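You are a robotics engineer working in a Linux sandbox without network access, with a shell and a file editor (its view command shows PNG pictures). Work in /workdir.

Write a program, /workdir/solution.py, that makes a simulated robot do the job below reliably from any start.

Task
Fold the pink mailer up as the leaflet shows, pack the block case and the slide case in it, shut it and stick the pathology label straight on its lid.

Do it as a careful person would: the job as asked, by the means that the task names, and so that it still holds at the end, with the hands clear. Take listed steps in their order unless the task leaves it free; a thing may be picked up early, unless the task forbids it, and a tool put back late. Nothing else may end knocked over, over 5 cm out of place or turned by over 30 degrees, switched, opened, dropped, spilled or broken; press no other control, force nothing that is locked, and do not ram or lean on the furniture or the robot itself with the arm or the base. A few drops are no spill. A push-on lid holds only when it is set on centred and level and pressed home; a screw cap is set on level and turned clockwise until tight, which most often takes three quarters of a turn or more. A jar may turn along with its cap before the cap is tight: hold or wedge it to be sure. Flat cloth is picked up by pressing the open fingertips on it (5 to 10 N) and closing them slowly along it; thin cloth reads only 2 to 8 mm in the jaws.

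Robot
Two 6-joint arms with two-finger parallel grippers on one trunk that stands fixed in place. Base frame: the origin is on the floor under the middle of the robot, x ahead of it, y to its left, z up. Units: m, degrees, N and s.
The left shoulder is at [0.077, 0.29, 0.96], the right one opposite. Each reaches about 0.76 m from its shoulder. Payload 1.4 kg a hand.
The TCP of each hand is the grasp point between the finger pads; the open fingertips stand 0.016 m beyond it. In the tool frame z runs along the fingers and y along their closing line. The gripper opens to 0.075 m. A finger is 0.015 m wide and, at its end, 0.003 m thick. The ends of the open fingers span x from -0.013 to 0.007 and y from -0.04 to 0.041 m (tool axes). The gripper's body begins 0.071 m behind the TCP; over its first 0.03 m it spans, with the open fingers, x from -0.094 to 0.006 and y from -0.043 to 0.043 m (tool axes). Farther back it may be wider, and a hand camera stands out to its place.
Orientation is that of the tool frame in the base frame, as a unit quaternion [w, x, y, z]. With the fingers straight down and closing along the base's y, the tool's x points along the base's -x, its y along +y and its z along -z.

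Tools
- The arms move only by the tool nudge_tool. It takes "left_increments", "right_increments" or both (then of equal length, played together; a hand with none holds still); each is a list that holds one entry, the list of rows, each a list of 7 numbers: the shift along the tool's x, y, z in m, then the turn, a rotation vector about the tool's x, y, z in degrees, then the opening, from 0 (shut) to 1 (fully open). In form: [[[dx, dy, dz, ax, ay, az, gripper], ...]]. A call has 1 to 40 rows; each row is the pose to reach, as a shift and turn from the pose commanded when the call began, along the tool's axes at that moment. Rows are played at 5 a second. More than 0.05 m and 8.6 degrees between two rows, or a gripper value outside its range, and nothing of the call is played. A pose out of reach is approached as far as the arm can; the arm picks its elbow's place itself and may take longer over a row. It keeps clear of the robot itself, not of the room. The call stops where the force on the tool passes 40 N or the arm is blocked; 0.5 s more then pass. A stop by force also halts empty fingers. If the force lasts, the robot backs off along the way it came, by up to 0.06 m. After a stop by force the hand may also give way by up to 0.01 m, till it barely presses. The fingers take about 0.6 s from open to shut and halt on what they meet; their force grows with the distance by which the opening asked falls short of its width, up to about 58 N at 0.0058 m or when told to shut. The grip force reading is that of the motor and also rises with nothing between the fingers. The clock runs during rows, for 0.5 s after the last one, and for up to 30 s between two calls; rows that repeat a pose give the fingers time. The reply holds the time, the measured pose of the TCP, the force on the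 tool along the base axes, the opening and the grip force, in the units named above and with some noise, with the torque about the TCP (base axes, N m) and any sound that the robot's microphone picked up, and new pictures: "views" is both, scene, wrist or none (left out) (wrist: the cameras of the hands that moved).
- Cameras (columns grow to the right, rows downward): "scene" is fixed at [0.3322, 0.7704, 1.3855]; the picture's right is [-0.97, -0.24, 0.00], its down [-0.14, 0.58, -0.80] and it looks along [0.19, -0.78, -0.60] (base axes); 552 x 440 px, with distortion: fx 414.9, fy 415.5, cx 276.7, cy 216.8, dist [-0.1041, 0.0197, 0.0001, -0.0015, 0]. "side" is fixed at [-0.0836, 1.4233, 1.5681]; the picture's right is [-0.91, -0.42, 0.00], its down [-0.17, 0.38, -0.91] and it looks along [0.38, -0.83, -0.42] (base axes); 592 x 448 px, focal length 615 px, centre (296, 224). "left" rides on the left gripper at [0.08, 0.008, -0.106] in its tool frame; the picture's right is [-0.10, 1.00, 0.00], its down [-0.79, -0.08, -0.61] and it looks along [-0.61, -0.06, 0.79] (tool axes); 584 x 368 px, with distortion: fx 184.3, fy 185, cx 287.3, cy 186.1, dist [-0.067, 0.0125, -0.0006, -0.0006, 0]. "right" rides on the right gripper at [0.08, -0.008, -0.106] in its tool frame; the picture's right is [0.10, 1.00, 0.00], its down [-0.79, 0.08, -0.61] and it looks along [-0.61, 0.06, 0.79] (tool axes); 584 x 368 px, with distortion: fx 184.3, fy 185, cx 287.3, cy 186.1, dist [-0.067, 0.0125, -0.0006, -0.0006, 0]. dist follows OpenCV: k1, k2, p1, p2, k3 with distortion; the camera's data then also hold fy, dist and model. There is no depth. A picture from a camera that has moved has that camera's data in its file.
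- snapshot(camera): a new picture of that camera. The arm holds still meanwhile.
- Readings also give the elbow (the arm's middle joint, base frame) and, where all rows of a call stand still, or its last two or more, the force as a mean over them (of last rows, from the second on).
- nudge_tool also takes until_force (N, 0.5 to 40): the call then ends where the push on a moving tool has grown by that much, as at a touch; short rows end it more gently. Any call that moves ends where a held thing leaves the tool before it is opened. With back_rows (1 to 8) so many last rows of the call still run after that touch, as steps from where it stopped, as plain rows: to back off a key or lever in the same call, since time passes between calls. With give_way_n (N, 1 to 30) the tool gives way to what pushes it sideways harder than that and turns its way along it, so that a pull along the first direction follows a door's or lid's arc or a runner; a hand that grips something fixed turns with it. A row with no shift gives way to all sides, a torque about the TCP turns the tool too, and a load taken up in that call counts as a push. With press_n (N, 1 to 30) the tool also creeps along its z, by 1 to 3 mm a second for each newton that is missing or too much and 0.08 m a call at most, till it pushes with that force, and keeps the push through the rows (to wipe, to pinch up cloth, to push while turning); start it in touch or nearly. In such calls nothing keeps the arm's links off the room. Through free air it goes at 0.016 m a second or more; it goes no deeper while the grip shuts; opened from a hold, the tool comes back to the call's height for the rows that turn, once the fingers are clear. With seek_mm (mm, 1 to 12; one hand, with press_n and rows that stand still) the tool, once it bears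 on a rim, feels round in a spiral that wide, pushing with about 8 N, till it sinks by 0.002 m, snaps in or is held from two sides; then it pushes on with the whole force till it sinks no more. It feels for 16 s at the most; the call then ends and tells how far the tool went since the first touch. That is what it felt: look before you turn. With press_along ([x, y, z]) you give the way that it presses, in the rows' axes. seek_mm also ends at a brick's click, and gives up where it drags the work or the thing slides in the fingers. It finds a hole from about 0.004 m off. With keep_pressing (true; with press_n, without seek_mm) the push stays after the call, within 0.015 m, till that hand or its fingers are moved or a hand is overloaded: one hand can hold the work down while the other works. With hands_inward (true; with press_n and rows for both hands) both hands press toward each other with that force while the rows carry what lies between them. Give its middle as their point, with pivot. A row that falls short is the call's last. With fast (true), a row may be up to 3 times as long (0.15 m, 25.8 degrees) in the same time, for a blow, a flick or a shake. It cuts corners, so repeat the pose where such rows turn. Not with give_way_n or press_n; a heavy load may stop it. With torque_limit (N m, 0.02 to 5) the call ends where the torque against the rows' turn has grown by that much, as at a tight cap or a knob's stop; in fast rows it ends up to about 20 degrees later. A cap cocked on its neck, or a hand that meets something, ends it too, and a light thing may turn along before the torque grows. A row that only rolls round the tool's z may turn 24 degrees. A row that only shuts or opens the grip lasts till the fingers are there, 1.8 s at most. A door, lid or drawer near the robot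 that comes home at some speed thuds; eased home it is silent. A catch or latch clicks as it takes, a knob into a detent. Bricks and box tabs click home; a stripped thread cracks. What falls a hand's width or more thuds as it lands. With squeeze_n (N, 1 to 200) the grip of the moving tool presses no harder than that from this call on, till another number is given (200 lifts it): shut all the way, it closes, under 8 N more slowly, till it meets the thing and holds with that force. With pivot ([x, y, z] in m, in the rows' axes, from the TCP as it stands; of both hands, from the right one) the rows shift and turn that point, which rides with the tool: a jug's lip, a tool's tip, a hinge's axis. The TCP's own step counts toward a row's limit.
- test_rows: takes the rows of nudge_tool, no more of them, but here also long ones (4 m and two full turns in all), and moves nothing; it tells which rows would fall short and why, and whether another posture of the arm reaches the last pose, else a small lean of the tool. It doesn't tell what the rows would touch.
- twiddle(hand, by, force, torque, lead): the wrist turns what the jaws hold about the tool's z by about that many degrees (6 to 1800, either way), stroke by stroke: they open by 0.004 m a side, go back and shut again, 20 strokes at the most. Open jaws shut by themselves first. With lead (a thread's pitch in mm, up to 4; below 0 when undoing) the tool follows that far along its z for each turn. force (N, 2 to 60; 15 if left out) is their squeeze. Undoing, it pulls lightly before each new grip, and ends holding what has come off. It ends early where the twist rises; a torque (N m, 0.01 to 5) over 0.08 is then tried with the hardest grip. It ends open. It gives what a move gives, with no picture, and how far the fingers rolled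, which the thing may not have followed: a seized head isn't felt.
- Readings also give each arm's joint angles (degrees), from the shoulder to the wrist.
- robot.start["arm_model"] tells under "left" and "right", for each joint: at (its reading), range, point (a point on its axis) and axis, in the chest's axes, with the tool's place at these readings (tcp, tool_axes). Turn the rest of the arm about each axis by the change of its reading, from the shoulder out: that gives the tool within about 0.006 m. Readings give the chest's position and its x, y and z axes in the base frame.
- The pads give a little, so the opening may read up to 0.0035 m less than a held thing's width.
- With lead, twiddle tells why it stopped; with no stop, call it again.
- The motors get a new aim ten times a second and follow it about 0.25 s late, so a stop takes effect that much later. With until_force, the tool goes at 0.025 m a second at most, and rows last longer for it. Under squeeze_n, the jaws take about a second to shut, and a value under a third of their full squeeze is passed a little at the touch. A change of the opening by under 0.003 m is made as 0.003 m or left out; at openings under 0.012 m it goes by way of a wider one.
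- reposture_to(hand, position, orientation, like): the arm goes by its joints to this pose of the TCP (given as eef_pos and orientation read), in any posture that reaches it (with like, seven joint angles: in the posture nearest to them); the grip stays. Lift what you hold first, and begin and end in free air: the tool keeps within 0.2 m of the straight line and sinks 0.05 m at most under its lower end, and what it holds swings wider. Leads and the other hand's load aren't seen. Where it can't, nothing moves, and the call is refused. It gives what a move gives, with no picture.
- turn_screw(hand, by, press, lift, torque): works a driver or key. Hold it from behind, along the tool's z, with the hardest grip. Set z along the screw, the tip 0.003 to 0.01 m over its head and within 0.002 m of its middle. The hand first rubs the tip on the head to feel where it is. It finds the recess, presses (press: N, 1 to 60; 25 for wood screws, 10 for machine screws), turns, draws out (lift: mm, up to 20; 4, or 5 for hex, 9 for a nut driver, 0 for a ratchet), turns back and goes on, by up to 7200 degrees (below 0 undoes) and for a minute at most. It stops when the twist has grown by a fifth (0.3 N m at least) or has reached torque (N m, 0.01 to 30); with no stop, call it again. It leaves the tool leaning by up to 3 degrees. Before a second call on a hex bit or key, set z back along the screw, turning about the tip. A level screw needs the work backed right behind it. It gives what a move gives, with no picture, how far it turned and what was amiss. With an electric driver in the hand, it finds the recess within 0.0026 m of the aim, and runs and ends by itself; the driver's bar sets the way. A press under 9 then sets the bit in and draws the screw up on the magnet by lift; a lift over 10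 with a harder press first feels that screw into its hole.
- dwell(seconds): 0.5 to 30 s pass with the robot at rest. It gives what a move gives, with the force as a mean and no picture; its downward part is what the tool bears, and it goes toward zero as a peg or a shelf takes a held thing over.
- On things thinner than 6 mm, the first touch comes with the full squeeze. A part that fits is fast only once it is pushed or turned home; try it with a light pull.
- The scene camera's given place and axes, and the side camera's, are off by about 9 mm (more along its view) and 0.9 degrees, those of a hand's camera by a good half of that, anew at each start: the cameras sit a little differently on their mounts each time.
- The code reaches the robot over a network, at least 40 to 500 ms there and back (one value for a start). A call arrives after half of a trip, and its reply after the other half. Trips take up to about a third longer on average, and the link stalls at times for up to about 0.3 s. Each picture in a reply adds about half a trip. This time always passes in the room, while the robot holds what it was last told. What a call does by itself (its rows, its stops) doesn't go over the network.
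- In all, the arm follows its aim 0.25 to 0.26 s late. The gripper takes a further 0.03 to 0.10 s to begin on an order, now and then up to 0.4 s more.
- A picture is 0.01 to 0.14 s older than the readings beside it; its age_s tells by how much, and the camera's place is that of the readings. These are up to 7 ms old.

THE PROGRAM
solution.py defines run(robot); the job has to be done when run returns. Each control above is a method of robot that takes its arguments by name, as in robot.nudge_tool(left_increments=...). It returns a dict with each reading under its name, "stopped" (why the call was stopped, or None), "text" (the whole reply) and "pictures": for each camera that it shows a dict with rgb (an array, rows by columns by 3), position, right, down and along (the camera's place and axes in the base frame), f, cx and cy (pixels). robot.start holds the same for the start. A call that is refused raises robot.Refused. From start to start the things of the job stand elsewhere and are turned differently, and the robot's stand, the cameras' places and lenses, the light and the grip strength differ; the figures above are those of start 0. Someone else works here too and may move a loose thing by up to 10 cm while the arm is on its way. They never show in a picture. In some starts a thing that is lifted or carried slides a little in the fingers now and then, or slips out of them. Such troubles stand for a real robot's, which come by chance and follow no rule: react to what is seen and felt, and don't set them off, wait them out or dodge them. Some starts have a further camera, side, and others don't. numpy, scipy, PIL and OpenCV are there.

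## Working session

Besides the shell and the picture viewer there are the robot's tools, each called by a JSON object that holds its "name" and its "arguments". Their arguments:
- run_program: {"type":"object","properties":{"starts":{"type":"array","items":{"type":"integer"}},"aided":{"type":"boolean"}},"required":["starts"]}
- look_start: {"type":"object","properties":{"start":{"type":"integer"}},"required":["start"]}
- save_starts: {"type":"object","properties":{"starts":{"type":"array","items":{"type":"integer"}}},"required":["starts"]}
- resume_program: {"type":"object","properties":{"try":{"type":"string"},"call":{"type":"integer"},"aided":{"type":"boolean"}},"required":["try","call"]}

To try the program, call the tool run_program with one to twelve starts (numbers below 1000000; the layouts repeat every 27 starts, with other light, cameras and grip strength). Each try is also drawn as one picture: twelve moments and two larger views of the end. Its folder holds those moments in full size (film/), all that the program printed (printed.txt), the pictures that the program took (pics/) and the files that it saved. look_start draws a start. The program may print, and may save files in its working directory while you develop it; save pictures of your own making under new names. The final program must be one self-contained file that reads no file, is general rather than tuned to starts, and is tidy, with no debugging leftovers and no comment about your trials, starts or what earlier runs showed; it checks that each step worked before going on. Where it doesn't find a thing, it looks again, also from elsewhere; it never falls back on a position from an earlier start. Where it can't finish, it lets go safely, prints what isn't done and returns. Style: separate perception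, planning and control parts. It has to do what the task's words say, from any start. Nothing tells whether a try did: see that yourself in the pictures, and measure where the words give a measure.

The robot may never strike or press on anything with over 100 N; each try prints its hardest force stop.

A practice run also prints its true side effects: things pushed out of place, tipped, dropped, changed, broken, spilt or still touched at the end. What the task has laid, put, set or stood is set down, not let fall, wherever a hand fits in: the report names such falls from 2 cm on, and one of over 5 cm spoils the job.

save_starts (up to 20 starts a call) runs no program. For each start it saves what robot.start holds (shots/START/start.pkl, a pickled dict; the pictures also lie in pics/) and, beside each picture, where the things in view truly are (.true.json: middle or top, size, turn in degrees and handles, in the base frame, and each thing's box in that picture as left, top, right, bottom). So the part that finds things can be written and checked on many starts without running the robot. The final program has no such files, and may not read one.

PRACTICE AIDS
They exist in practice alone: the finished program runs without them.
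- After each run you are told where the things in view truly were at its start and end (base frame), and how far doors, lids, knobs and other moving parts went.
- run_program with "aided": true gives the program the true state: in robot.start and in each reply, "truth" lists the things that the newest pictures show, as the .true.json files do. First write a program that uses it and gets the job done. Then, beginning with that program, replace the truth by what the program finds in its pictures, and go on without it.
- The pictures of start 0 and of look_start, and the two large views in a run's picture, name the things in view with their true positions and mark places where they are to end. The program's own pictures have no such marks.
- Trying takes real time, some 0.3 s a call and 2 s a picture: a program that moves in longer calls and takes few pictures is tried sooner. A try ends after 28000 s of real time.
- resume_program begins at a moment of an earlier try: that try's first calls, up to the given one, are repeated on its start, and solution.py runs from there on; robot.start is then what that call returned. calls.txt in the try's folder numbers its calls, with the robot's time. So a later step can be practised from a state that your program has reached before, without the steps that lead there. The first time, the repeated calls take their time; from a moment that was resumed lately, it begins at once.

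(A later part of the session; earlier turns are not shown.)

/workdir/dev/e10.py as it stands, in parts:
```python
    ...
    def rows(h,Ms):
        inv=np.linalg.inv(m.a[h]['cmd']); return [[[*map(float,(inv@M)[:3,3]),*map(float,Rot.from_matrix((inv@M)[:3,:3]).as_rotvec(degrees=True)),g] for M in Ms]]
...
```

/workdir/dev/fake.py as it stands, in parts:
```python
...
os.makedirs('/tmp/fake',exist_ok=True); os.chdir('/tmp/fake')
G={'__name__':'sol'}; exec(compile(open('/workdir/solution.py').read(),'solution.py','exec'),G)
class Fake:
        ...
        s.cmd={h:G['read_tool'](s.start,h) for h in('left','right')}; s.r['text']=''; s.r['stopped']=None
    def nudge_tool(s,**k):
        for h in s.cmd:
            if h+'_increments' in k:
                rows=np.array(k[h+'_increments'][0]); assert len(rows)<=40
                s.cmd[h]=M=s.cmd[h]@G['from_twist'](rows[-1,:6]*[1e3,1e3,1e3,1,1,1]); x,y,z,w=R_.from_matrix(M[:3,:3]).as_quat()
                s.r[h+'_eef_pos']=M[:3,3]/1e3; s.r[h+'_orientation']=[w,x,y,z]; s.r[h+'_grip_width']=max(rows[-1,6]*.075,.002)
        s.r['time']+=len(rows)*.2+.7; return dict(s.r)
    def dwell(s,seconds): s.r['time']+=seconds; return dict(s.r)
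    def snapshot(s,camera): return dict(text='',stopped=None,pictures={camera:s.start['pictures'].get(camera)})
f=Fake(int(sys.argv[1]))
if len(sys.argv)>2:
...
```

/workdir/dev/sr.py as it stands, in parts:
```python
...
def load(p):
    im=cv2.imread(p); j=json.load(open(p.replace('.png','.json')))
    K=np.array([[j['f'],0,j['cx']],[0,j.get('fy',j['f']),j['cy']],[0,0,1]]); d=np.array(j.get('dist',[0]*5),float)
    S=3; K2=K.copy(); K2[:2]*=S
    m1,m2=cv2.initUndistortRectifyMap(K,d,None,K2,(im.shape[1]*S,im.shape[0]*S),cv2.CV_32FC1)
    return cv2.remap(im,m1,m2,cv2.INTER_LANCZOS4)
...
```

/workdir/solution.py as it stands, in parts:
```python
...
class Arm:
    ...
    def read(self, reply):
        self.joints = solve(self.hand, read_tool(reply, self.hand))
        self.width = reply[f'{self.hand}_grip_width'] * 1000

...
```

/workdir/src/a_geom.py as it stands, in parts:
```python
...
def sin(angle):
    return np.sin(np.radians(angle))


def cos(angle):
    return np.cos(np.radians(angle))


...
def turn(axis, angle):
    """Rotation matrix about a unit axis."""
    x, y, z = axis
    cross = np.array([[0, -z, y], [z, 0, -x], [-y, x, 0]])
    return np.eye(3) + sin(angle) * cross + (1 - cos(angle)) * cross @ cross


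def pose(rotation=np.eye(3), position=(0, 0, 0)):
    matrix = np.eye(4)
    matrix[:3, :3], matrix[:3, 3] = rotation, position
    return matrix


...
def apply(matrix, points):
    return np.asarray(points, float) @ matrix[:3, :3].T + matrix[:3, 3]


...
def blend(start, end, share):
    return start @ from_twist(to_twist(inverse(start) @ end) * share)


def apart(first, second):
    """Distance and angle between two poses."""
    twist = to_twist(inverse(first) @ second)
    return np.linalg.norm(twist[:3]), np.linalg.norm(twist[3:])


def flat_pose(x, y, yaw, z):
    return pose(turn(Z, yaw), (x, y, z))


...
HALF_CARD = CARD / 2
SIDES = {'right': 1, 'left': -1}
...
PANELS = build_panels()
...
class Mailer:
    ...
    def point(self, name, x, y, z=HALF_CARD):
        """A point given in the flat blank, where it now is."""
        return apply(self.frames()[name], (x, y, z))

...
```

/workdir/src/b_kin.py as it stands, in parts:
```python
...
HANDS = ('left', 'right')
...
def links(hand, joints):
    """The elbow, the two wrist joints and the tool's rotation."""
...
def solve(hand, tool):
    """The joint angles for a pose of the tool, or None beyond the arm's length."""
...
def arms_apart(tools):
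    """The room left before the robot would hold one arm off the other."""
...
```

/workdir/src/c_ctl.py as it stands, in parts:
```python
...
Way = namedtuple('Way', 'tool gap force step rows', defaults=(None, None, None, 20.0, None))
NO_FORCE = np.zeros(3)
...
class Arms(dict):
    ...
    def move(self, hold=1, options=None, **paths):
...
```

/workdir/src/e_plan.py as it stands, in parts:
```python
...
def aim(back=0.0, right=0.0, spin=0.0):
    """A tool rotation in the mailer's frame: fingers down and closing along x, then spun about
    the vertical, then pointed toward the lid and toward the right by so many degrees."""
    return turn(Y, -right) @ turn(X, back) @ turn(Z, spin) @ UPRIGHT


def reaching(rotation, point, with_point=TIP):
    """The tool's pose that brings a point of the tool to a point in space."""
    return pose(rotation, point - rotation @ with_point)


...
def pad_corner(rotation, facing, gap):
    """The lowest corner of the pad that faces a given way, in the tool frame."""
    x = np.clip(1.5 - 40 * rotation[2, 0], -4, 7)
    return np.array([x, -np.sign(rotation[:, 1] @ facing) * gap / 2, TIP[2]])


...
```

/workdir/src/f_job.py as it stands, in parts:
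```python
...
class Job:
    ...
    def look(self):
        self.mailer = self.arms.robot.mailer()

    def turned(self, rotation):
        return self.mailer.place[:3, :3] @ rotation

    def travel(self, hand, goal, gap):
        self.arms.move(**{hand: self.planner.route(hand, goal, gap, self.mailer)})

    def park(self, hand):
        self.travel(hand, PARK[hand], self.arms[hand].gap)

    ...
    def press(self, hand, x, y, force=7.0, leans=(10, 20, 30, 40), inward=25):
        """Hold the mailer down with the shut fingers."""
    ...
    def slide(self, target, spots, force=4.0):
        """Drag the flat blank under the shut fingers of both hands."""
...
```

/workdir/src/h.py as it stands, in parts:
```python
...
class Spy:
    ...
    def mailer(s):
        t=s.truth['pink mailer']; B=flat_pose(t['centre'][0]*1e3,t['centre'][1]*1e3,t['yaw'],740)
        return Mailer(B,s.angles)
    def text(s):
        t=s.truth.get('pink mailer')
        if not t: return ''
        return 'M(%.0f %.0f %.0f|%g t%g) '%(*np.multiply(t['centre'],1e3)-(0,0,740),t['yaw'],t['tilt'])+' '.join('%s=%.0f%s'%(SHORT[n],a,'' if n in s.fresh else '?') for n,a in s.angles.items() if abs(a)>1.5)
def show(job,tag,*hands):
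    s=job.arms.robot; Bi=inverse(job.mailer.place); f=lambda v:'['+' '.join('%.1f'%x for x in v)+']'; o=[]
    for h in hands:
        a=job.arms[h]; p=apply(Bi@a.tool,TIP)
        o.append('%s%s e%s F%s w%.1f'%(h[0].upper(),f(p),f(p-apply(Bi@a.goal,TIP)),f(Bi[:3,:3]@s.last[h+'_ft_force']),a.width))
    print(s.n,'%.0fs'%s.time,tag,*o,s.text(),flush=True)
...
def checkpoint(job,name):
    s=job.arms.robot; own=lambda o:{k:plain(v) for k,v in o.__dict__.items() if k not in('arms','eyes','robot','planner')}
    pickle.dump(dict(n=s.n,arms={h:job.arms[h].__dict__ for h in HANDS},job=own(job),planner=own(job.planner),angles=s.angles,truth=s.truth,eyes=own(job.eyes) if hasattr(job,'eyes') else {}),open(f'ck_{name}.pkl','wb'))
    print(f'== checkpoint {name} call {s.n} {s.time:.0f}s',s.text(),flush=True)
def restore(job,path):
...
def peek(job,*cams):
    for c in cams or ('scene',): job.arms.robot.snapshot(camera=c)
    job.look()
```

{"name": "resume_program", "arguments": {"try": "019_start20", "call": 9, "aided": true}}

```text
start 20: the program ran to its end; ended at 55 s after 25 calls; force stops 0; side effects: post box is still touched; picture: runs/021_start20/film.png
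truly, at the start (base frame, m): pink mailer middle [0.389, 0.033, 0.741], turned -87.0 degrees; block case middle [0.563, -0.236, 0.758], turned -87.0 degrees; pink mailer inside top [0.393, 0.034, 0.743], turned -87.0 degrees; slide case middle [0.491, -0.24, 0.757], turned -87.0 degrees; pathology label middle [0.664, -0.231, 0.823], turned -87.0 degrees; pink mailer front wall middle [0.306, 0.029, 0.741], turned to 0.0 degrees (shut 90.0, open 0.0); pink mailer left front ear middle [0.303, 0.132, 0.741], turned to -0.0 degrees (shut 90.0, open 0.0); pink mailer right front ear middle [0.312, -0.073, 0.741], turned to -0.0 degrees (shut 90.0, open 0.0); pink mailer left outer wall middle [0.384, 0.148, 0.741], turned to -0.0 degrees (shut 90.0, open 0.0); pink mailer right outer wall middle [0.395, -0.081, 0.741], turned to -0.0 degrees (shut 90.0, open 0.0); pink mailer right inner wall middle [0.398, -0.15, 0.741], turned to -0.0 degrees (shut 90.0, open 0.0); pink mailer left wall top middle [0.382, 0.183, 0.741], turned to -0.0 degrees (shut 90.0, open 0.0); pink mailer right wall top middle [0.396, -0.116, 0.741], turned to -0.0 degrees (shut 90.0, open 0.0); pink mailer back wall middle [0.472, 0.037, 0.741], turned to -0.0 degrees (shut 90.0, open 0.0); pink mailer left inner wall middle [0.38, 0.217, 0.741], turned to -0.0 degrees (shut 90.0, open 0.0); pink mailer left back ear middle [0.466, 0.14, 0.741], turned to 0.0 degrees (shut 90.0, open 0.0)
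truly, at the end (base frame, m): pink mailer middle [0.41, 0.066, 0.741], turned -89.0 degrees; block case middle [0.563, -0.236, 0.758], turned -87.0 degrees; pink mailer inside top [0.414, 0.066, 0.743], turned -89.0 degrees; slide case middle [0.491, -0.24, 0.757], turned -87.0 degrees; pathology label middle [0.664, -0.231, 0.823], turned -87.0 degrees; pink mailer left front ear middle [0.326, 0.167, 0.742], turned to 0.0 degrees (shut 90.0, open 0.0); pink mailer left outer wall middle [0.408, 0.181, 0.741], turned to 0.0 degrees (shut 90.0, open 0.0); pink mailer front wall middle [0.327, 0.065, 0.741], turned to 0.0 degrees (shut 90.0, open 0.0); pink mailer left wall top middle [0.407, 0.216, 0.742], turned to 0.0 degrees (shut 90.0, open 0.0); pink mailer right front ear middle [0.33, -0.038, 0.742], turned to 0.0 degrees (shut 90.0, open 0.0); pink mailer right outer wall middle [0.412, -0.049, 0.742], turned to 0.0 degrees (shut 90.0, open 0.0); pink mailer left back ear middle [0.489, 0.17, 0.742], turned to 0.0 degrees (shut 90.0, open 0.0); pink mailer back wall middle [0.493, 0.068, 0.742], turned to -0.0 degrees (shut 90.0, open 0.0); pink mailer left inner wall middle [0.406, 0.25, 0.742], turned to -0.0 degrees (shut 90.0, open 0.0); pink mailer right wall top middle [0.412, -0.083, 0.742], turned to 0.0 degrees (shut 90.0, open 0.0); pink mailer right back ear middle [0.493, -0.035, 0.742], turned to 0.0 degrees (shut 90.0, open 0.0)
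truly, parts that move: pink mailer front wall turns from 90 (shut) to 0 (open) degrees: 0 at the start, 0 to 0 on the way, 0 at the end; pink mailer left front ear turns from 90 (shut) to 0 (open) degrees: -0 at the start, -0 to -0 on the way, 0 at the end; pink mailer right front ear turns from 90 (shut) to 0 (open) degrees: -0 at the start, -0 to -0 on the way, 0 at the end; pink mailer left outer wall turns from 90 (shut) to 0 (open) degrees: -0 at the start, -0 to -0 on the way, 0 at the end; pink mailer right outer wall turns from 90 (shut) to 0 (open) degrees: -0 at the start, -0 to -0 on the way, 0 at the end; pink mailer right inner wall turns from 90 (shut) to 0 (open) degrees: -0 at the start, -0 to -0 on the way, -0 at the end; pink mailer left wall top turns from 90 (shut) to 0 (open) degrees: -0 at the start, -0 to -0 on the way, 0 at the end; pink mailer right wall top turns from 90 (shut) to 0 (open) degrees: -0 at the start, -0 to -0 on the way, 0 at the end
   best left (40, 10)
land 7.773929711735775 -0.9511782428439801 met (np.float64(-3.7323184827367295), np.float64(-0.42540891794556046))
16 34s a1 -4.5 0.4 R[32.2 -91.6 6.2] e[1.8 2.5 0.3] F[0.4 -3.6 -0.2] w38.2 M(408 65 1|-90 t0) 
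18 36s a2 -23.9 10.4 R[25.6 -72.6 17.4] e[-4.8 21.6 10.4] F[-0.2 -0.4 -0.4] w38.0 M(410 66 1|-89 t0) 
20 39s a6 -29.1 15.0 R[24.0 -67.5 22.4] e[-6.5 26.5 11.2] F[0.0 0.2 -1.1] w38.0 M(410 66 1|-89 t0) 
22 41s a12 -31.5 22.2 R[21.2 -65.2 29.9] e[-9.2 27.9 12.3] F[0.2 -1.2 -1.1] w38.0 M(410 66 1|-89 t0) 
24 43s a22 -34.6 32.2 R[20.5 -62.1 39.9] e[-9.9 28.1 12.1] F[-0.9 -0.4 -2.0] w38.0 M(410 66 1|-89 t0) 
26 45s a35 -41.9 45.8 R[21.3 -54.8 53.6] e[-9.1 29.2 13.5] F[0.1 -0.9 -1.4] w38.0 M(410 66 1|-89 t0) 
28 47s a50 -52.6 58.0 R[23.8 -44.2 65.9] e[-6.7 29.3 13.8] F[0.4 -0.1 -0.6] w38.0 M(410 66 1|-89 t0) 
30 50s a65 -41.0 41.6 R[31.2 -55.2 47.3] e[0.8 -0.8 -1.0] F[1.3 -1.7 0.2] w38.0 M(410 66 1|-89 t0) 
32 52s a80 -52.2 46.7 R[30.7 -43.9 52.5] e[0.3 -1.1 0.1] F[2.2 -0.5 1.6] w38.0 M(410 66 1|-89 t0) 
34 54s a95 -65.8 47.8 R[30.3 -30.4 53.6] e[-0.1 0.2 0.3] F[1.8 -1.9 -0.4] w38.0 M(410 66 1|-89 t0) 
== checkpoint f90 call 34 54s M(410 66 1|-89 t0)
```

```bash
cd /workdir && cat > dev/m1.py <<'EOF'
def trial(job,tilt,N,gap,top=10):
    self=job; hand='right'; name='front'; edge=(35,-114.5); rotation=job.turned(aim(tilt,0,90))
    arm, outward = self.arms[hand], self.turned(PANELS[name].outward)
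    corner = pad_corner(rotation, -outward, gap); start = self.mailer.point(name, *edge, 0); length=63
    pad=lambda out,up: reaching(rotation, start + out * outward + up * Z, corner)
    def where():
        o = apply(arm.tool, corner) - start
        return o @ outward, o[2]
    self.travel(hand, pad(7, 15), gap)
    self.arms.move(right=[Way(pad(7, 5), step=8), Way(pad(7, -8), step=4)])
    land, table = where(); push=-N*outward
    self.arms.move(right=[Way(pad(land, table), force=-Z, rows=1), Way(pad(-2, table), step=3), Way(force=push - Z, rows=2)])
    o='tilt %d N %.1f land %.1f %.1f met %.1f %.1f'%(tilt,N,land,table,*where())
    for z in (2,5,8,12,17):
        self.arms.move(right=[Way(pad(-2,table+z),force=push,rows=3)]); o+=' | %.1f %.1f'%where()
        if where()[0]<-10: break
    job.arms.robot.snapshot(camera='right'); print(o,job.arms.robot.text())
    self.arms.move(right=[Way(arm.tool,force=NO_FORCE,rows=1),Way(pad(12,table+20)),Way(pad(12,35)),Way(pad(-12,35)),Way(pad(-12,0),step=10),Way(force=-4*Z,rows=2),Way(force=NO_FORCE,rows=1),Way(pad(-12,25))])
    job.look()
def run(robot):
    job=Job(Spy(robot)); restore(job,'019_start20/ck_slid')
    job.press('left',-45,-15,14,inward=30)
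    for t,N,g in((15,1.5,38),(15,3.5,38),(7,2,60),(7,4,60),(25,2,30),(25,4,30)): trial(job,t,N,g)
EOF
./mk dev/m1.py && python3 dev/fake.py 20 | tail -1
```

```text
tilt 25 N 4.0 land 9.1 -18.9 met -22.1 -19.7 | -26.2 1.7 M(408 65 2|-90 t0) 
```

{"name": "resume_program", "arguments": {"try": "019_start20", "call": 9, "aided": true}}

```text
start 20: the program crashed; ended at 89 s after 36 calls; force stops 0; side effects: post box is still touched; post box front is still touched; picture: runs/022_start20/film.png
truly, at the start (base frame, m): pink mailer middle [0.389, 0.033, 0.741], turned -87.0 degrees; block case middle [0.563, -0.236, 0.758], turned -87.0 degrees; pink mailer inside top [0.393, 0.034, 0.743], turned -87.0 degrees; slide case middle [0.491, -0.24, 0.757], turned -87.0 degrees; pathology label middle [0.664, -0.231, 0.823], turned -87.0 degrees; pink mailer front wall middle [0.306, 0.029, 0.741], turned to 0.0 degrees (shut 90.0, open 0.0); pink mailer left front ear middle [0.303, 0.132, 0.741], turned to -0.0 degrees (shut 90.0, open 0.0); pink mailer right front ear middle [0.312, -0.073, 0.741], turned to -0.0 degrees (shut 90.0, open 0.0); pink mailer left outer wall middle [0.384, 0.148, 0.741], turned to -0.0 degrees (shut 90.0, open 0.0); pink mailer right outer wall middle [0.395, -0.081, 0.741], turned to -0.0 degrees (shut 90.0, open 0.0); pink mailer right inner wall middle [0.398, -0.15, 0.741], turned to -0.0 degrees (shut 90.0, open 0.0); pink mailer left wall top middle [0.382, 0.183, 0.741], turned to -0.0 degrees (shut 90.0, open 0.0); pink mailer right wall top middle [0.396, -0.116, 0.741], turned to -0.0 degrees (shut 90.0, open 0.0); pink mailer back wall middle [0.472, 0.037, 0.741], turned to -0.0 degrees (shut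 90.0, open 0.0); pink mailer left inner wall middle [0.38, 0.217, 0.741], turned to -0.0 degrees (shut 90.0, open 0.0); pink mailer left back ear middle [0.466, 0.14, 0.741], turned to 0.0 degrees (shut 90.0, open 0.0)
truly, at the end (base frame, m): pink mailer middle [0.408, 0.065, 0.741], turned -90.0 degrees; block case middle [0.563, -0.236, 0.758], turned -87.0 degrees; pink mailer inside top [0.412, 0.065, 0.743], turned -90.0 degrees; slide case middle [0.491, -0.24, 0.757], turned -87.0 degrees; pathology label middle [0.664, -0.231, 0.823], turned -87.0 degrees; pink mailer front wall middle [0.325, 0.065, 0.742], turned to 0.2 degrees (shut 90.0, open 0.0); pink mailer left outer wall middle [0.408, 0.18, 0.741], turned to 0.0 degrees (shut 90.0, open 0.0); pink mailer right front ear middle [0.326, -0.037, 0.742], turned to 0.0 degrees (shut 90.0, open 0.0); pink mailer left front ear middle [0.327, 0.168, 0.742], turned to 0.0 degrees (shut 90.0, open 0.0); pink mailer left wall top middle [0.409, 0.215, 0.742], turned to 0.0 degrees (shut 90.0, open 0.0); pink mailer left back ear middle [0.49, 0.167, 0.742], turned to 0.0 degrees (shut 90.0, open 0.0); pink mailer right outer wall middle [0.408, -0.05, 0.742], turned to 0.0 degrees (shut 90.0, open 0.0); pink mailer back wall middle [0.491, 0.065, 0.742], turned to 0.0 degrees (shut 90.0, open 0.0); pink mailer left inner wall middle [0.409, 0.249, 0.742], turned to -0.0 degrees (shut 90.0, open 0.0); pink mailer right wall top middle [0.407, -0.085, 0.742], turned to 0.0 degrees (shut 90.0, open 0.0); pink mailer right inner wall middle [0.407, -0.119, 0.742], turned to -0.0 degrees (shut 90.0, open 0.0)
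truly, parts that move: pink mailer front wall turns from 90 (shut) to 0 (open) degrees: 0 at the start, 0 to 3.8 on the way, 0.2 at the end; pink mailer left front ear turns from 90 (shut) to 0 (open) degrees: -0 at the start, -0 to -0 on the way, 0 at the end; pink mailer right front ear turns from 90 (shut) to 0 (open) degrees: -0 at the start, -0 to -0 on the way, 0 at the end; pink mailer left outer wall turns from 90 (shut) to 0 (open) degrees: -0 at the start, -0 to -0 on the way, 0 at the end; pink mailer right outer wall turns from 90 (shut) to 0 (open) degrees: -0 at the start, -0 to -0 on the way, 0 at the end; pink mailer right inner wall turns from 90 (shut) to 0 (open) degrees: -0 at the start, -0 to -0 on the way, -0 at the end; pink mailer left wall top turns from 90 (shut) to 0 (open) degrees: -0 at the start, -0 to -0 on the way, 0 at the end; pink mailer right wall top turns from 90 (shut) to 0 (open) degrees: -0 at the start, -0 to -0 on the way, 0 at the end
   best left (40, 10)
tilt 15 N 1.5 land 8.4 -0.6 met -1.0 -0.3 | -1.9 1.1 | -2.2 1.4 | -2.4 1.6 | -4.9 9.8 | -6.2 12.6 M(408 65 1|-90 t0) 
tilt 15 N 3.5 land 6.6 -0.6 met -2.7 -0.0 | -3.4 1.8 | -3.4 2.4 | -3.3 2.5 | -3.4 4.5 | -16.4 18.0 M(408 65 1|-90 t0) 
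tilt 7 N 2.0 land 7.4 -1.1 met -2.2 -0.8 | -2.8 0.3 | -3.0 0.9 | -3.0 2.8 | -3.0 4.7 | -5.5 10.5 M(408 65 1|-90 t0) 
   >> 45 right hand out of reach, approached as far as the arm can: row 3 (row 3: the arm would meet the other arm; short by 0.01 m and 1.0 degrees)
Traceback (most recent call last):
  File "solution.py", line 738, in run
    for t,N,g in((15,1.5,38),(15,3.5,38),(7,2,60),(7,4,60),(25,2,30),(25,4,30)): trial(job,t,N,g)
                                                                                 ~~~~~^^^^^^^^^^^
  File "solution.py", line 730, in trial
    self.arms.move(right=[Way(pad(-2,table+z),force=push,rows=3)]); o+=' | %.1f %.1f'%where()
    ~~~~~~~~~~~~~~^^^^^^^^^^^^^^^^^^^^^^^^^^^^^^^^^^^^^^^^^^^^^^^^
  File "solution.py", line 407, in move
    self.play({hand: rows[hand][first:first + 40] for hand in rows}, options or {})
    ~~~~~~~~~^^^^^^^^^^^^^^^^^^^^^^^^^^^^^^^^^^^^^^^^^^^^^^^^^^^^^^^^^^^^^^^^^^^^^^
  File "solution.py", line 419, in play
    raise Failure(f'a move was cut short: {reply["stopped"] or "out of reach"}')
<run_path>.Failure: a move was cut short: out of reach
```

```bash
cd /workdir && cat > dev/m1.py <<'EOF'
def run(robot):
    job=Job(Spy(robot)); restore(job,'019_start20/ck_slid'); self=job
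    job.slide(flat_pose(335,40,-90,740),{'left':(-110,0),'right':(110,0)}); job.park('right'); peek(job)
    job.press('left',-62,-25,16,leans=(0,),inward=35); checkpoint(job,'over')
    hand='right'; name='front'; edge=(55,-114.5); rotation=job.turned(aim(22,-18,90))
    arm, outward = self.arms[hand], self.turned(PANELS[name].outward)
    corner = pad_corner(rotation, -outward, 50); start = self.mailer.point(name, *edge, 0); length=63
    pad=lambda out,up: reaching(rotation, start + out * outward + up * Z, corner)
    def where():
        o = apply(arm.tool, corner) - start
        return o @ outward, o[2]
    self.travel(hand, pad(10, 20), 50)
    self.arms.move(right=[Way(pad(10, -10), step=8), Way(pad(-12, -10), step=4)]); show(job,'in %.1f %.1f'%where(),'right')
    arc=lambda radius,angle: pad(radius * cos(angle) + HALF_CARD * sin(angle) - length,  HALF_CARD + radius * sin(angle) - HALF_CARD * cos(angle))
    for a in (0,10,22,35,50,70,90,110):
        self.arms.move(right=[Way(arc(46,a),step=4)]); job.arms.robot.snapshot(camera='right'); show(job,'a%d %.1f %.1f'%(a,*where()),'right')
    checkpoint(job,'f90')
    print('apart',arms_apart({h:job.arms[h].goal for h in HANDS}))
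EOF
./mk dev/m1.py && python3 dev/fake.py 20 | tail -1
```

```text
apart 58.327648657804275
```

{"name": "resume_program", "arguments": {"try": "019_start20", "call": 9, "aided": true}}

```text
start 20: the program ran to its end; ended at 65 s after 27 calls; force stops 0; side effects: post box is still touched; picture: runs/023_start20/film.png
truly, at the start (base frame, m): pink mailer middle [0.389, 0.033, 0.741], turned -87.0 degrees; block case middle [0.563, -0.236, 0.758], turned -87.0 degrees; pink mailer inside top [0.393, 0.034, 0.743], turned -87.0 degrees; slide case middle [0.491, -0.24, 0.757], turned -87.0 degrees; pathology label middle [0.664, -0.231, 0.823], turned -87.0 degrees; pink mailer front wall middle [0.306, 0.029, 0.741], turned to 0.0 degrees (shut 90.0, open 0.0); pink mailer left front ear middle [0.303, 0.132, 0.741], turned to -0.0 degrees (shut 90.0, open 0.0); pink mailer right front ear middle [0.312, -0.073, 0.741], turned to -0.0 degrees (shut 90.0, open 0.0); pink mailer left outer wall middle [0.384, 0.148, 0.741], turned to -0.0 degrees (shut 90.0, open 0.0); pink mailer right outer wall middle [0.395, -0.081, 0.741], turned to -0.0 degrees (shut 90.0, open 0.0); pink mailer right inner wall middle [0.398, -0.15, 0.741], turned to -0.0 degrees (shut 90.0, open 0.0); pink mailer left wall top middle [0.382, 0.183, 0.741], turned to -0.0 degrees (shut 90.0, open 0.0); pink mailer right wall top middle [0.396, -0.116, 0.741], turned to -0.0 degrees (shut 90.0, open 0.0); pink mailer back wall middle [0.472, 0.037, 0.741], turned to -0.0 degrees (shut 90.0, open 0.0); pink mailer left inner wall middle [0.38, 0.217, 0.741], turned to -0.0 degrees (shut 90.0, open 0.0); pink mailer left back ear middle [0.466, 0.14, 0.741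], turned to 0.0 degrees (shut 90.0, open 0.0)
truly, at the end (base frame, m): pink mailer middle [0.347, 0.044, 0.741], turned -89.0 degrees; block case middle [0.563, -0.236, 0.758], turned -87.0 degrees; pink mailer inside top [0.351, 0.044, 0.743], turned -89.0 degrees; slide case middle [0.491, -0.24, 0.757], turned -87.0 degrees; pathology label middle [0.664, -0.231, 0.823], turned -87.0 degrees; pink mailer left outer wall middle [0.346, 0.159, 0.742], turned to 0.0 degrees (shut 90.0, open 0.0); pink mailer left front ear middle [0.265, 0.146, 0.742], turned to 0.0 degrees (shut 90.0, open 0.0); pink mailer left wall top middle [0.346, 0.194, 0.742], turned to 0.1 degrees (shut 90.0, open 0.0); pink mailer front wall middle [0.265, 0.043, 0.742], turned to 0.3 degrees (shut 90.0, open 0.0); pink mailer right outer wall middle [0.349, -0.071, 0.742], turned to 0.0 degrees (shut 90.0, open 0.0); pink mailer right front ear middle [0.267, -0.059, 0.742], turned to 0.0 degrees (shut 90.0, open 0.0); pink mailer left inner wall middle [0.345, 0.228, 0.742], turned to -0.0 degrees (shut 90.0, open 0.0); pink mailer left back ear middle [0.428, 0.148, 0.742], turned to 0.0 degrees (shut 90.0, open 0.0); pink mailer right wall top middle [0.349, -0.106, 0.742], turned to 0.1 degrees (shut 90.0, open 0.0); pink mailer back wall middle [0.431, 0.045, 0.742], turned to -0.0 degrees (shut 90.0, open 0.0); pink mailer right back ear middle [0.43, -0.057, 0.742], turned to 0.0 degrees (shut 90.0, open 0.0)
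truly, parts that move: pink mailer front wall turns from 90 (shut) to 0 (open) degrees: 0 at the start, 0 to 8.6 on the way, 0.3 at the end; pink mailer left front ear turns from 90 (shut) to 0 (open) degrees: -0 at the start, -0 to -0 on the way, 0 at the end; pink mailer right front ear turns from 90 (shut) to 0 (open) degrees: -0 at the start, -0 to -0 on the way, 0 at the end; pink mailer left outer wall turns from 90 (shut) to 0 (open) degrees: -0 at the start, -0 to -0 on the way, 0 at the end; pink mailer right outer wall turns from 90 (shut) to 0 (open) degrees: -0 at the start, -0 to -0 on the way, 0 at the end; pink mailer right inner wall turns from 90 (shut) to 0 (open) degrees: -0 at the start, -0 to -0 on the way, -0 at the end; pink mailer left wall top turns from 90 (shut) to 0 (open) degrees: -0 at the start, -0 to 0.1 on the way, 0.1 at the end; pink mailer right wall top turns from 90 (shut) to 0 (open) degrees: -0 at the start, -0 to 0.1 on the way, 0.1 at the end
12 28s pressed L[-110.8 -5.6 1.4] e[-0.8 -5.6 -1.6] F[0.9 -0.7 8.6] w0.0 R[114.1 -3.2 0.7] e[4.1 -3.2 -2.3] F[1.3 -0.7 6.5] w0.0 M(408 65 1|-90 t0) 
13 31s slid L[-87.6 -77.9 2.7] e[-2.6 -4.9 -0.3] F[-1.6 3.7 3.1] w0.0 R[138.4 -75.8 1.8] e[3.4 -2.8 -1.2] F[0.0 2.2 3.7] w0.0 M(347 44 2|-90 t0) 
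   best left (np.float64(37.01819216651734), 0)
== checkpoint over call 18 40s M(346 44 1|-90 t0) 
20 47s in -5.3 -12.9 R[54.2 -85.8 -2.9] e[1.5 -6.5 -3.5] F[1.2 -2.7 0.5] w50.3 M(346 44 1|-90 t0) 
22 49s a0 -6.3 -6.4 R[54.0 -84.7 3.4] e[1.3 -10.4 -7.2] F[-1.1 -3.0 -2.3] w50.3 M(346 44 1|-90 t0) F=6
24 51s a10 -5.8 1.0 R[56.3 -85.2 10.6] e[3.6 -11.3 -8.0] F[-0.1 -2.3 -3.6] w50.5 M(347 44 1|-90 t0) F=9
26 53s a22 -15.7 17.5 R[53.2 -75.4 27.5] e[0.6 -3.9 -0.4] F[-0.8 -0.8 -1.1] w50.0 M(347 44 1|-89 t0) 
28 55s a35 -22.8 25.2 R[51.1 -68.4 35.6] e[-1.6 -1.5 -1.7] F[-1.1 0.0 -1.8] w50.0 M(347 44 1|-89 t0) 
30 57s a50 -32.8 34.4 R[53.6 -58.6 45.0] e[0.9 0.5 -1.4] F[0.6 0.1 -0.6] w50.0 M(347 44 1|-89 t0) 
32 59s a70 -45.7 41.8 R[53.2 -45.6 52.3] e[0.5 -0.1 -2.5] F[-0.1 -0.1 -1.6] w50.0 M(347 44 1|-89 t0) 
34 62s a90 -59.7 46.1 R[52.9 -31.6 56.7] e[0.2 -1.8 -1.4] F[1.5 -2.2 0.2] w50.0 M(347 44 1|-89 t0) 
36 64s a110 -75.1 43.6 R[52.4 -16.2 54.2] e[-0.3 -2.2 -1.7] F[1.2 -1.3 0.5] w50.0 M(347 44 1|-89 t0) 
== checkpoint f90 call 36 64s M(347 44 1|-89 t0) 
apart 58.9606529976588
```

```bash
cd /workdir
cat > dev/m1.py <<'EOF'
def trial(job,tilt,N,gap):
    self=job; hand='right'; name='front'; edge=(28,-114.5); rotation=job.turned(aim(tilt,0,90))
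    arm, outward = self.arms[hand], self.turned(PANELS[name].outward)
    corner = pad_corner(rotation, -outward, gap); start = self.mailer.point(name, *edge, 0); length=63
    pad=lambda out,up: reaching(rotation, start + out * outward + up * Z, corner)
    def where():
        o = apply(arm.tool, corner) - start
        return o @ outward, o[2]
    self.travel(hand, pad(7, 15), gap)
    self.arms.move(right=[Way(pad(7, 5), step=8), Way(pad(7, -8), step=4)])
    land, table = where(); push=-N*outward
    self.arms.move(right=[Way(pad(land, table), force=-Z, rows=1), Way(pad(-2, table), step=3), Way(force=push - 2*Z, rows=4)])
    o='tilt %d N %.1f land %.1f %.1f met %.1f %.1f'%(tilt,N,land,table,*where())
    for z,f in ((1,1),(3,2),(7,2.5)):
        self.arms.move(right=[Way(pad(-2,table+z),force=push+f*Z,rows=3)]); o+=' | %.1f %.1f'%where()
        if where()[0]<-12: break
    job.arms.robot.snapshot(camera='right'); print(o,job.arms.robot.text())
    self.arms.move(right=[Way(arm.tool,force=NO_FORCE,rows=2),Way(pad(12,table+20)),Way(pad(12,35)),Way(pad(-12,35)),Way(pad(-12,0),step=10),Way(force=-4*Z,rows=2),Way(force=NO_FORCE,rows=1),Way(pad(-12,25))])
    job.look()
def run(robot):
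    job=Job(Spy(robot)); restore(job,'019_start20/ck_slid')
    job.press('left',0,20,20,leans=(0,),inward=40); checkpoint(job,'held')
    for t,N,g in((15,7,38),(8,7,55),(8,9,55),(15,9,38),(4,8,70)):
        try: trial(job,t,N,g)
        except Failure as e: print(e); break
EOF
./mk dev/m1.py && python3 dev/fake.py 20 | tail -1
```

```text
tilt 4 N 8.0 land 11.7 -19.0 met -52.8 -22.0 | -59.7 -3.3 M(408 65 2|-90 t0) 
```

{"name": "resume_program", "arguments": {"try": "019_start20", "call": 9, "aided": true}}

```text
start 20: the program ran to its end; ended at 107 s after 42 calls; force stops 0; side effects: post box is still touched; picture: runs/024_start20/film.png
truly, at the start (base frame, m): pink mailer middle [0.389, 0.033, 0.741], turned -87.0 degrees; block case middle [0.563, -0.236, 0.758], turned -87.0 degrees; pink mailer inside top [0.393, 0.034, 0.743], turned -87.0 degrees; slide case middle [0.491, -0.24, 0.757], turned -87.0 degrees; pathology label middle [0.664, -0.231, 0.823], turned -87.0 degrees; pink mailer front wall middle [0.306, 0.029, 0.741], turned to 0.0 degrees (shut 90.0, open 0.0); pink mailer left front ear middle [0.303, 0.132, 0.741], turned to -0.0 degrees (shut 90.0, open 0.0); pink mailer right front ear middle [0.312, -0.073, 0.741], turned to -0.0 degrees (shut 90.0, open 0.0); pink mailer left outer wall middle [0.384, 0.148, 0.741], turned to -0.0 degrees (shut 90.0, open 0.0); pink mailer right outer wall middle [0.395, -0.081, 0.741], turned to -0.0 degrees (shut 90.0, open 0.0); pink mailer right inner wall middle [0.398, -0.15, 0.741], turned to -0.0 degrees (shut 90.0, open 0.0); pink mailer left wall top middle [0.382, 0.183, 0.741], turned to -0.0 degrees (shut 90.0, open 0.0); pink mailer right wall top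 middle [0.396, -0.116, 0.741], turned to -0.0 degrees (shut 90.0, open 0.0); pink mailer back wall middle [0.472, 0.037, 0.741], turned to -0.0 degrees (shut 90.0, open 0.0); pink mailer left inner wall middle [0.38, 0.217, 0.741], turned to -0.0 degrees (shut 90.0, open 0.0); pink mailer left back ear middle [0.466, 0.14, 0.741], turned to 0.0 degrees (shut 90.0, open 0.0)
truly, at the end (base frame, m): pink mailer middle [0.409, 0.065, 0.741], turned -90.0 degrees; block case middle [0.563, -0.236, 0.758], turned -87.0 degrees; pink mailer inside top [0.413, 0.065, 0.743], turned -90.0 degrees; slide case middle [0.491, -0.24, 0.757], turned -87.0 degrees; pathology label middle [0.664, -0.231, 0.823], turned -87.0 degrees; pink mailer front wall middle [0.326, 0.065, 0.741], turned to -0.0 degrees (shut 90.0, open 0.0); pink mailer back wall middle [0.492, 0.065, 0.741], turned to 0.0 degrees (shut 90.0, open 0.0); pink mailer right front ear middle [0.327, -0.038, 0.742], turned to 0.0 degrees (shut 90.0, open 0.0); pink mailer left outer wall middle [0.409, 0.18, 0.741], turned to 0.0 degrees (shut 90.0, open 0.0); pink mailer left back ear middle [0.491, 0.167, 0.742], turned to 0.0 degrees (shut 90.0, open 0.0); pink mailer right outer wall middle [0.409, -0.05, 0.742], turned to 0.0 degrees (shut 90.0, open 0.0); pink mailer right back ear middle [0.49, -0.038, 0.742], turned to 0.0 degrees (shut 90.0, open 0.0); pink mailer left front ear middle [0.327, 0.167, 0.742], turned to 0.0 degrees (shut 90.0, open 0.0); pink mailer left wall top middle [0.409, 0.215, 0.742], turned to 0.0 degrees (shut 90.0, open 0.0); pink mailer lid middle [0.573, 0.064, 0.741], turned to -0.0 degrees (shut 90.0, open 0.0); pink mailer right wall top middle [0.409, -0.085, 0.742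], turned to 0.0 degrees (shut 90.0, open 0.0)
truly, parts that move: pink mailer front wall turns from 90 (shut) to 0 (open) degrees: 0 at the start, 0 to 4.9 on the way, -0 at the end; pink mailer left front ear turns from 90 (shut) to 0 (open) degrees: -0 at the start, -0 to -0 on the way, 0 at the end; pink mailer right front ear turns from 90 (shut) to 0 (open) degrees: -0 at the start, -0 to -0 on the way, 0 at the end; pink mailer left outer wall turns from 90 (shut) to 0 (open) degrees: -0 at the start, -0 to -0 on the way, 0 at the end; pink mailer right outer wall turns from 90 (shut) to 0 (open) degrees: -0 at the start, -0 to -0 on the way, 0 at the end; pink mailer right inner wall turns from 90 (shut) to 0 (open) degrees: -0 at the start, -0 to -0 on the way, -0 at the end; pink mailer left wall top turns from 90 (shut) to 0 (open) degrees: -0 at the start, -0 to -0 on the way, 0 at the end; pink mailer right wall top turns from 90 (shut) to 0 (open) degrees: -0 at the start, -0 to -0 on the way, 0 at the end
   best left (np.float64(29.9367228508346), 0)
== checkpoint held call 11 25s M(408 65 1|-90 t0) 
tilt 15 N 7.0 land 5.8 -0.7 met -4.0 -0.0 | -4.6 1.1 | -5.0 1.7 | -5.2 5.1 M(408 65 1|-90 t0) F=3
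tilt 8 N 7.0 land 9.1 -1.1 met -4.1 -0.7 | -5.1 0.3 | -5.3 0.9 | -5.5 4.7 M(408 65 1|-90 t0) F=4
tilt 8 N 9.0 land 6.4 -1.1 met -5.3 -0.6 | -5.8 -0.0 | -6.2 1.2 | -6.6 4.1 M(408 65 1|-90 t0) F=3
tilt 15 N 9.0 land 7.5 -0.7 met -5.2 0.3 | -5.9 1.1 | -6.5 2.2 | -6.6 5.5 M(408 65 1|-90 t0) F=4
tilt 4 N 8.0 land 7.5 -1.3 met -5.9 -1.0 | -6.5 -0.1 | -6.8 1.9 | -6.9 5.6 M(409 65 1|-90 t0) F=5
```

```bash
cd /workdir && python3 - <<'EOF'
s=open('dev/fake.py').read()
s=s.replace("exec(compile(open('/workdir/solution.py').read()","exec(compile(open(os.environ.get('SOL','/workdir/solution.py')).read()")
s=s.replace("""    def nudge_tool(s,**k):
""","""    def nudge_tool(s,**k):
        n=max(len(v[0]) for a,v in k.items() if 'incre' in a); worst=1e9
        for i in range(n):
            T={h:s.cmd[h]@G['from_twist'](np.array(k[h+'_increments'][0][i][:6])*[1e3,1e3,1e3,1,1,1]) if h+'_increments' in k else s.cmd[h] for h in s.cmd}
            worst=min(worst,G['arms_apart'](T))
        if worst<float(os.environ.get('AP',5)): print('   !! arms apart %.0f'%worst)
""")
s=s.replace("s.cmd[h]=M=s.cmd[h]@G['from_twist'](rows[-1,:6]*[1e3,1e3,1e3,1,1,1]);","""s.cmd[h]=M=s.cmd[h]@G['from_twist'](rows[-1,:6]*[1e3,1e3,1e3,1,1,1])
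                arm=ARMS.get(h)
                if arm is not None: M=G['forward'](h,G['solve'](h,arm.goal)-arm.offsets)
                if 1:""")
s=s.replace("f=Fake(int(sys.argv[1]))","""ARMS={}; init=G['Arm'].__init__
def _init(a,hand,*r): init(a,hand,*r); ARMS[hand]=a
G['Arm'].__init__=_init
f=Fake(int(sys.argv[1]))""")
open('dev/fake.py','w').write(s)
EOF
for r in 020 022 024; do echo $r; AP=25 SOL=/workdir/runs/${r}_start20/solution.py python3 dev/fake.py 20 2>&1 | cut -c1-100 | head -24; done
```

```text
020
   best left (40, 10)
   !! arms apart -0
   land 7.0 -8.0 met -2.0 -8.0 r 62.1 a 44.6
   !! arms apart -30
17 23s folded R[45.0 8.5 24.2] e[-0.0 0.0 -0.0] F[0.4 0.4 0.0] w38.0 M(408 65 2|-90 t0) 
   !! arms apart -26
20 34s released R[45.0 -38.9 97.1] e[-0.0 0.0 0.0] F[0.4 0.4 0.0] w38.0 M(408 65 2|-90 t0) 
== checkpoint front call 20 34s M(408 65 2|-90 t0) 
022
   best left (40, 10)
   !! arms apart 2
   !! arms apart 11
   !! arms apart 0
   !! arms apart -6
   !! arms apart -7
   !! arms apart -7
   !! arms apart -8
   !! arms apart -9
tilt 15 N 1.5 land 7.0 -8.0 met -2.0 -8.0 | -2.0 -6.0 | -2.0 -3.0 | -2.0 -0.0 | -2.0 4.0 | -2.0 9.0 
   !! arms apart -13
   !! arms apart 4
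   !! arms apart 11
   !! arms apart -4
   !! arms apart -11
   !! arms apart -11
   !! arms apart -12
   !! arms apart -13
   !! arms apart -14
tilt 15 N 3.5 land 7.0 -8.0 met -2.0 -8.0 | -2.0 -6.0 | -2.0 -3.0 | -2.0 -0.0 | -2.0 4.0 | -2.0 9.0 
   !! arms apart -13
   !! arms apart -17
   !! arms apart -12
   !! arms apart -20
024
   best left (np.float64(29.9367228508346), 0)
== checkpoint held call 11 6s M(408 65 2|-90 t0) 
   !! arms apart 4
   !! arms apart 14
   !! arms apart -1
   !! arms apart -10
   !! arms apart -16
   !! arms apart -18
tilt 15 N 7.0 land 7.0 -8.0 met -2.0 -8.0 | -2.0 -7.0 | -2.0 -5.0 | -2.0 -1.0 M(408 65 2|-90 t0) 
   !! arms apart -10
   !! arms apart -12
   !! arms apart -7
   !! arms apart -21
   !! arms apart -28
   !! arms apart -32
   !! arms apart -34
tilt 8 N 7.0 land 7.0 -8.0 met -2.0 -8.0 | -2.0 -7.0 | -2.0 -5.0 | -2.0 -1.0 M(408 65 2|-90 t0) 
   !! arms apart -28
   !! arms apart -11
   !! arms apart -8
   !! arms apart -25
   !! arms apart -33
   !! arms apart -38
   !! arms apart -39
```

```bash
cd /workdir && ls runs/015_start20 runs/016_start20; sed -n '/^def run/,$p' runs/016_start20/solution.py; head -c 1500 runs/016_start20/printed.txt
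```

```text
runs/015_start20:
calls.txt
data.pkl
film
film.png
pics
printed.txt
solution.py

runs/016_start20:
calls.txt
data.pkl
film
film.png
pics
printed.txt
solution.py
def run(robot):
    m=Mot(robot,{h:[0]*6 for h in SIDE}); rng=np.random.default_rng(1); out=[]
    m.go(left=[T(DOWN,[.3,.3,.92])],right=[T(DOWN,[.3,-.45,.92])],step=.04)
    def rows(h,Ms):
        inv=np.linalg.inv(m.a[h]['cmd']); return [[[*map(float,(inv@M)[:3,3]),*map(float,Rot.from_matrix((inv@M)[:3,:3]).as_rotvec(degrees=True)),g] for M in Ms]]
    rr=lambda s:Rx(-s*rng.uniform(-10,40))@Ry(-rng.uniform(-5,45))@Rz(-s*rng.choice([0,0,45,90,-30])+rng.uniform(-15,15))@DOWN
    g=0.
    for k in range(10):
        while 1:
            L=T(rr(1),[rng.uniform(.33,.46),rng.uniform(.04,.12),.84])
            if margin('left',L)>8: break
        m.go(left=[dict(M=L,g=k%2)],right=[dict(g=k%2)],step=.04,ang=8); n=0; g=float(k%2)
        while n<20:
            R=rr(-1); p=L[:3,3]+[rng.uniform(-.08,.08),0,rng.uniform(-.03,.04)]
            P=[T(R,p+[0,-d,0]) for d in np.linspace(.273,0,40)]
            if min(margin('right',M) for M in P[::4]+P[-1:])<4: continue
            r=robot.test_rows(right_increments=rows('right',P)); n+=1
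            out.append((m.pose('left'),P,g,r['text']))
    pickle.dump(out,open('data.pkl','wb'))
```

```bash
cd /workdir && cat > dev/apart.py <<'EOF'
import pickle,re,numpy as np
exec(open('src/a_geom.py').read()); exec(open('src/b_kin.py').read())
D=pickle.load(open('runs/016_start20/data.pkl','rb'))
mm=lambda M:pose(M[:3,:3],M[:3,3]*1e3)
S=[];free=[]
for L,P,g,t in D:
    m=re.search(r'rows? (\d+)[^;]*?would meet the other arm',t)
    m=re.search(r'row (\d+): the arm would meet the other',t)
    if m:
        k=int(m.group(1))-1
        if k>0: S.append((mm(L),blend(mm(P[k-1]),mm(P[k]),.5)))
    else: free.append((mm(L),mm(P[-1])))
print(len(S),len(free)); print(D[0][3][:400])
def fr(h,T):
    q=solve(h,T); e,p,y,R=links(h,q); sw=turn(Z,SIDES[h]*q[0]); F=sw@turn(Y,q[1]+q[2]-90); Pm=sw@turn(Y,q[1]+q[2]+q[3]-180)
    return e,p,y,R,F,Pm
A=[(fr('left',a),fr('right',b)) for a,b in S]
old=np.array([arms_apart({'left':a,'right':b}) for a,b in S]); print('old',np.percentile(old,[0,5,25,50,75,95,100]))
def segs(f,x):
    e,p,y,R,F,Pm=f
    return [np.linspace(e+F@[x[0],0,x[1]],p+F@[x[2],0,x[3]],14),np.linspace(p+Pm@[x[4],0,x[5]],y+Pm@[x[6],0,x[7]],8),np.linspace(y+R@[x[8],0,x[9]],y+R@[x[10],0,x[11]],8)]
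def val(a,b,x):
    r=x[12:15]; s=segs(a,x); t=segs(b,x)
    v=[(np.linalg.norm(u[:,None]-w,axis=2).min()-r[i]-r[j],i,j) for i,u in enumerate(s) for j,w in enumerate(t)]
    return min(v)
best=None
for seed in range(4):
    rng=np.random.default_rng(seed); x0=np.r_[0,60,0,0,0,0,0,0,0,0,0,60,70,60,50.]+rng.normal(0,10,15)*(seed>0)
    r=least_squares(lambda x:np.r_[[val(a,b,x)[0] for a,b in A],.02*(x-x0)],x0,loss='soft_l1',f_scale=3,diff_step=1e-3,max_nfev=40)
    e=r.fun[:len(A)]; print(np.round(r.x),np.round(np.percentile(e,[0,5,25,50,75,95,100]),1))
    from collections import Counter; print(Counter(val(a,b,r.x)[1:] for a,b in A))
EOF
timeout 500 python3 dev/apart.py
```

```text
114 86
every row is in reach
old [-42.57718057 -34.94328423 -25.00859569 -18.32486173  -5.87238519
  12.26785326  87.09611347]
[-39.  -9.  26.  -5.  71. -67.  65. -17. -52.  88. 137.  32.  46.  31.
   6.] [-10.5  -7.7  -2.2  -0.    2.4   7.4  46.3]
Counter({(1, 1): 56, (0, 1): 34, (1, 0): 8, (2, 1): 7, (2, 2): 6, (1, 2): 3})
[-31. -14.  28.  -4.  73. -66.  67. -19. -28.  74.  75.  90.  44.  29.
  18.] [-18.8  -8.7  -2.9   0.4   2.5   7.7  42.8]
Counter({(1, 1): 57, (0, 1): 31, (2, 2): 13, (1, 0): 8, (2, 1): 3, (1, 2): 2})
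[  2.  55.  -9. -13.  17.  12.  -3.   8.  -4.  -0.  -2.   4.  76.  51.
  66.] [-16.1 -13.7  -6.7  -0.2   6.3  26.1 104. ]
Counter({(2, 2): 95, (0, 2): 17, (0, 1): 1, (2, 0): 1})
[ 72. 203.  -1.  69.   5.   6. -48.  -8. -34.   8.  23.  67.  56.  58.
  43.] [-22.7 -14.2  -4.3   0.1   5.   20.7  84.4]
Counter({(0, 0): 55, (2, 2): 37, (1, 2): 10, (0, 1): 5, (0, 2): 4, (1, 0): 2, (2, 1): 1})
```

```bash
cd /workdir && cat > dev/apart2.py <<'EOF'
exec(open('dev/apart.py').read().split('def segs')[0])
Fr=[(fr('left',a),fr('right',b)) for a,b in free]
def stack(A,k): return [np.array([a[k][i] for a in A]) for i in range(6)]
def spheres(f,x):
    e,p,y,R,F,Pm=f; c=[];r=[]
    for o,M,v in((p,F,x[0:5]),(y,Pm,x[5:10]),(y,Pm,x[10:15]),(y,R,x[15:20])):
        for t in np.linspace(0,1,7): c.append(o+M@(np.array([v[0],0,v[1]])*(1-t)+t*np.array([v[2],0,v[3]]))); r.append(v[4])
    return np.stack(c,1),np.array(r)
def val(a,b,x):
    c,r=spheres(a,x); d,_=spheres(b,x)
    return (np.linalg.norm(c[:,:,None]-d[:,None],axis=3)-r[:,None]-r).min((1,2))
a,b=stack(A,0),stack(A,1); fa,fb=stack(Fr,0),stack(Fr,1); res=[]
for seed in range(30):
    rng=np.random.default_rng(seed); xp=np.array([-200,0,10,0,45, 70,10,68,55,33, 0,0,0,74,35, 0,0,0,60,35.]); x0=xp+rng.normal(0,10,20)*(seed>0)
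    r=least_squares(lambda x:np.r_[val(a,b,x),np.minimum(val(fa,fb,x),0),.03*(x-xp)],x0,loss='soft_l1',f_scale=3,max_nfev=60); res.append((r.cost,r.x,r.fun))
for c,x,e in sorted(res,key=lambda t:t[0])[:4]: print(round(c),np.round(x).astype(int).reshape(4,5).tolist(),np.round(np.percentile(e[:len(A)],[0,5,25,50,75,95,98,100]),1),e[len(A):-20].min().round())
EOF
timeout 500 python3 dev/apart2.py
```

```text
114 86
every row is in reach
old [-42.57718057 -34.94328423 -25.00859569 -18.32486173  -5.87238519
  12.26785326  87.09611347]
752 [[-156, 28, 24, -4, 46], [66, -15, 71, 8, 31], [-13, -5, -8, 74, 30], [142, 41, -57, 86, 5]] [-10.   -7.6  -2.    0.2   2.1   7.6  12.5  46.5] -3.0
752 [[-202, 37, 20, 1, 45], [44, -59, 82, 21, 23], [73, -12, -47, 51, 28], [-46, 75, 133, 101, 6]] [-10.3  -6.4  -2.4   0.2   2.6   7.3  10.2  43.4] -5.0
756 [[-147, 23, 23, -6, 46], [66, -17, 73, 8, 30], [12, -11, -1, 74, 28], [132, 51, -52, 87, 7]] [-10.3  -7.8  -1.8   0.2   2.4   7.3  12.2  46.3] -3.0
757 [[-146, 24, 23, -6, 46], [66, -17, 73, 8, 30], [11, -11, -3, 72, 28], [132, 50, -53, 88, 6]] [-10.3  -7.9  -1.8   0.1   2.4   7.4  12.5  46.3] -3.0
```

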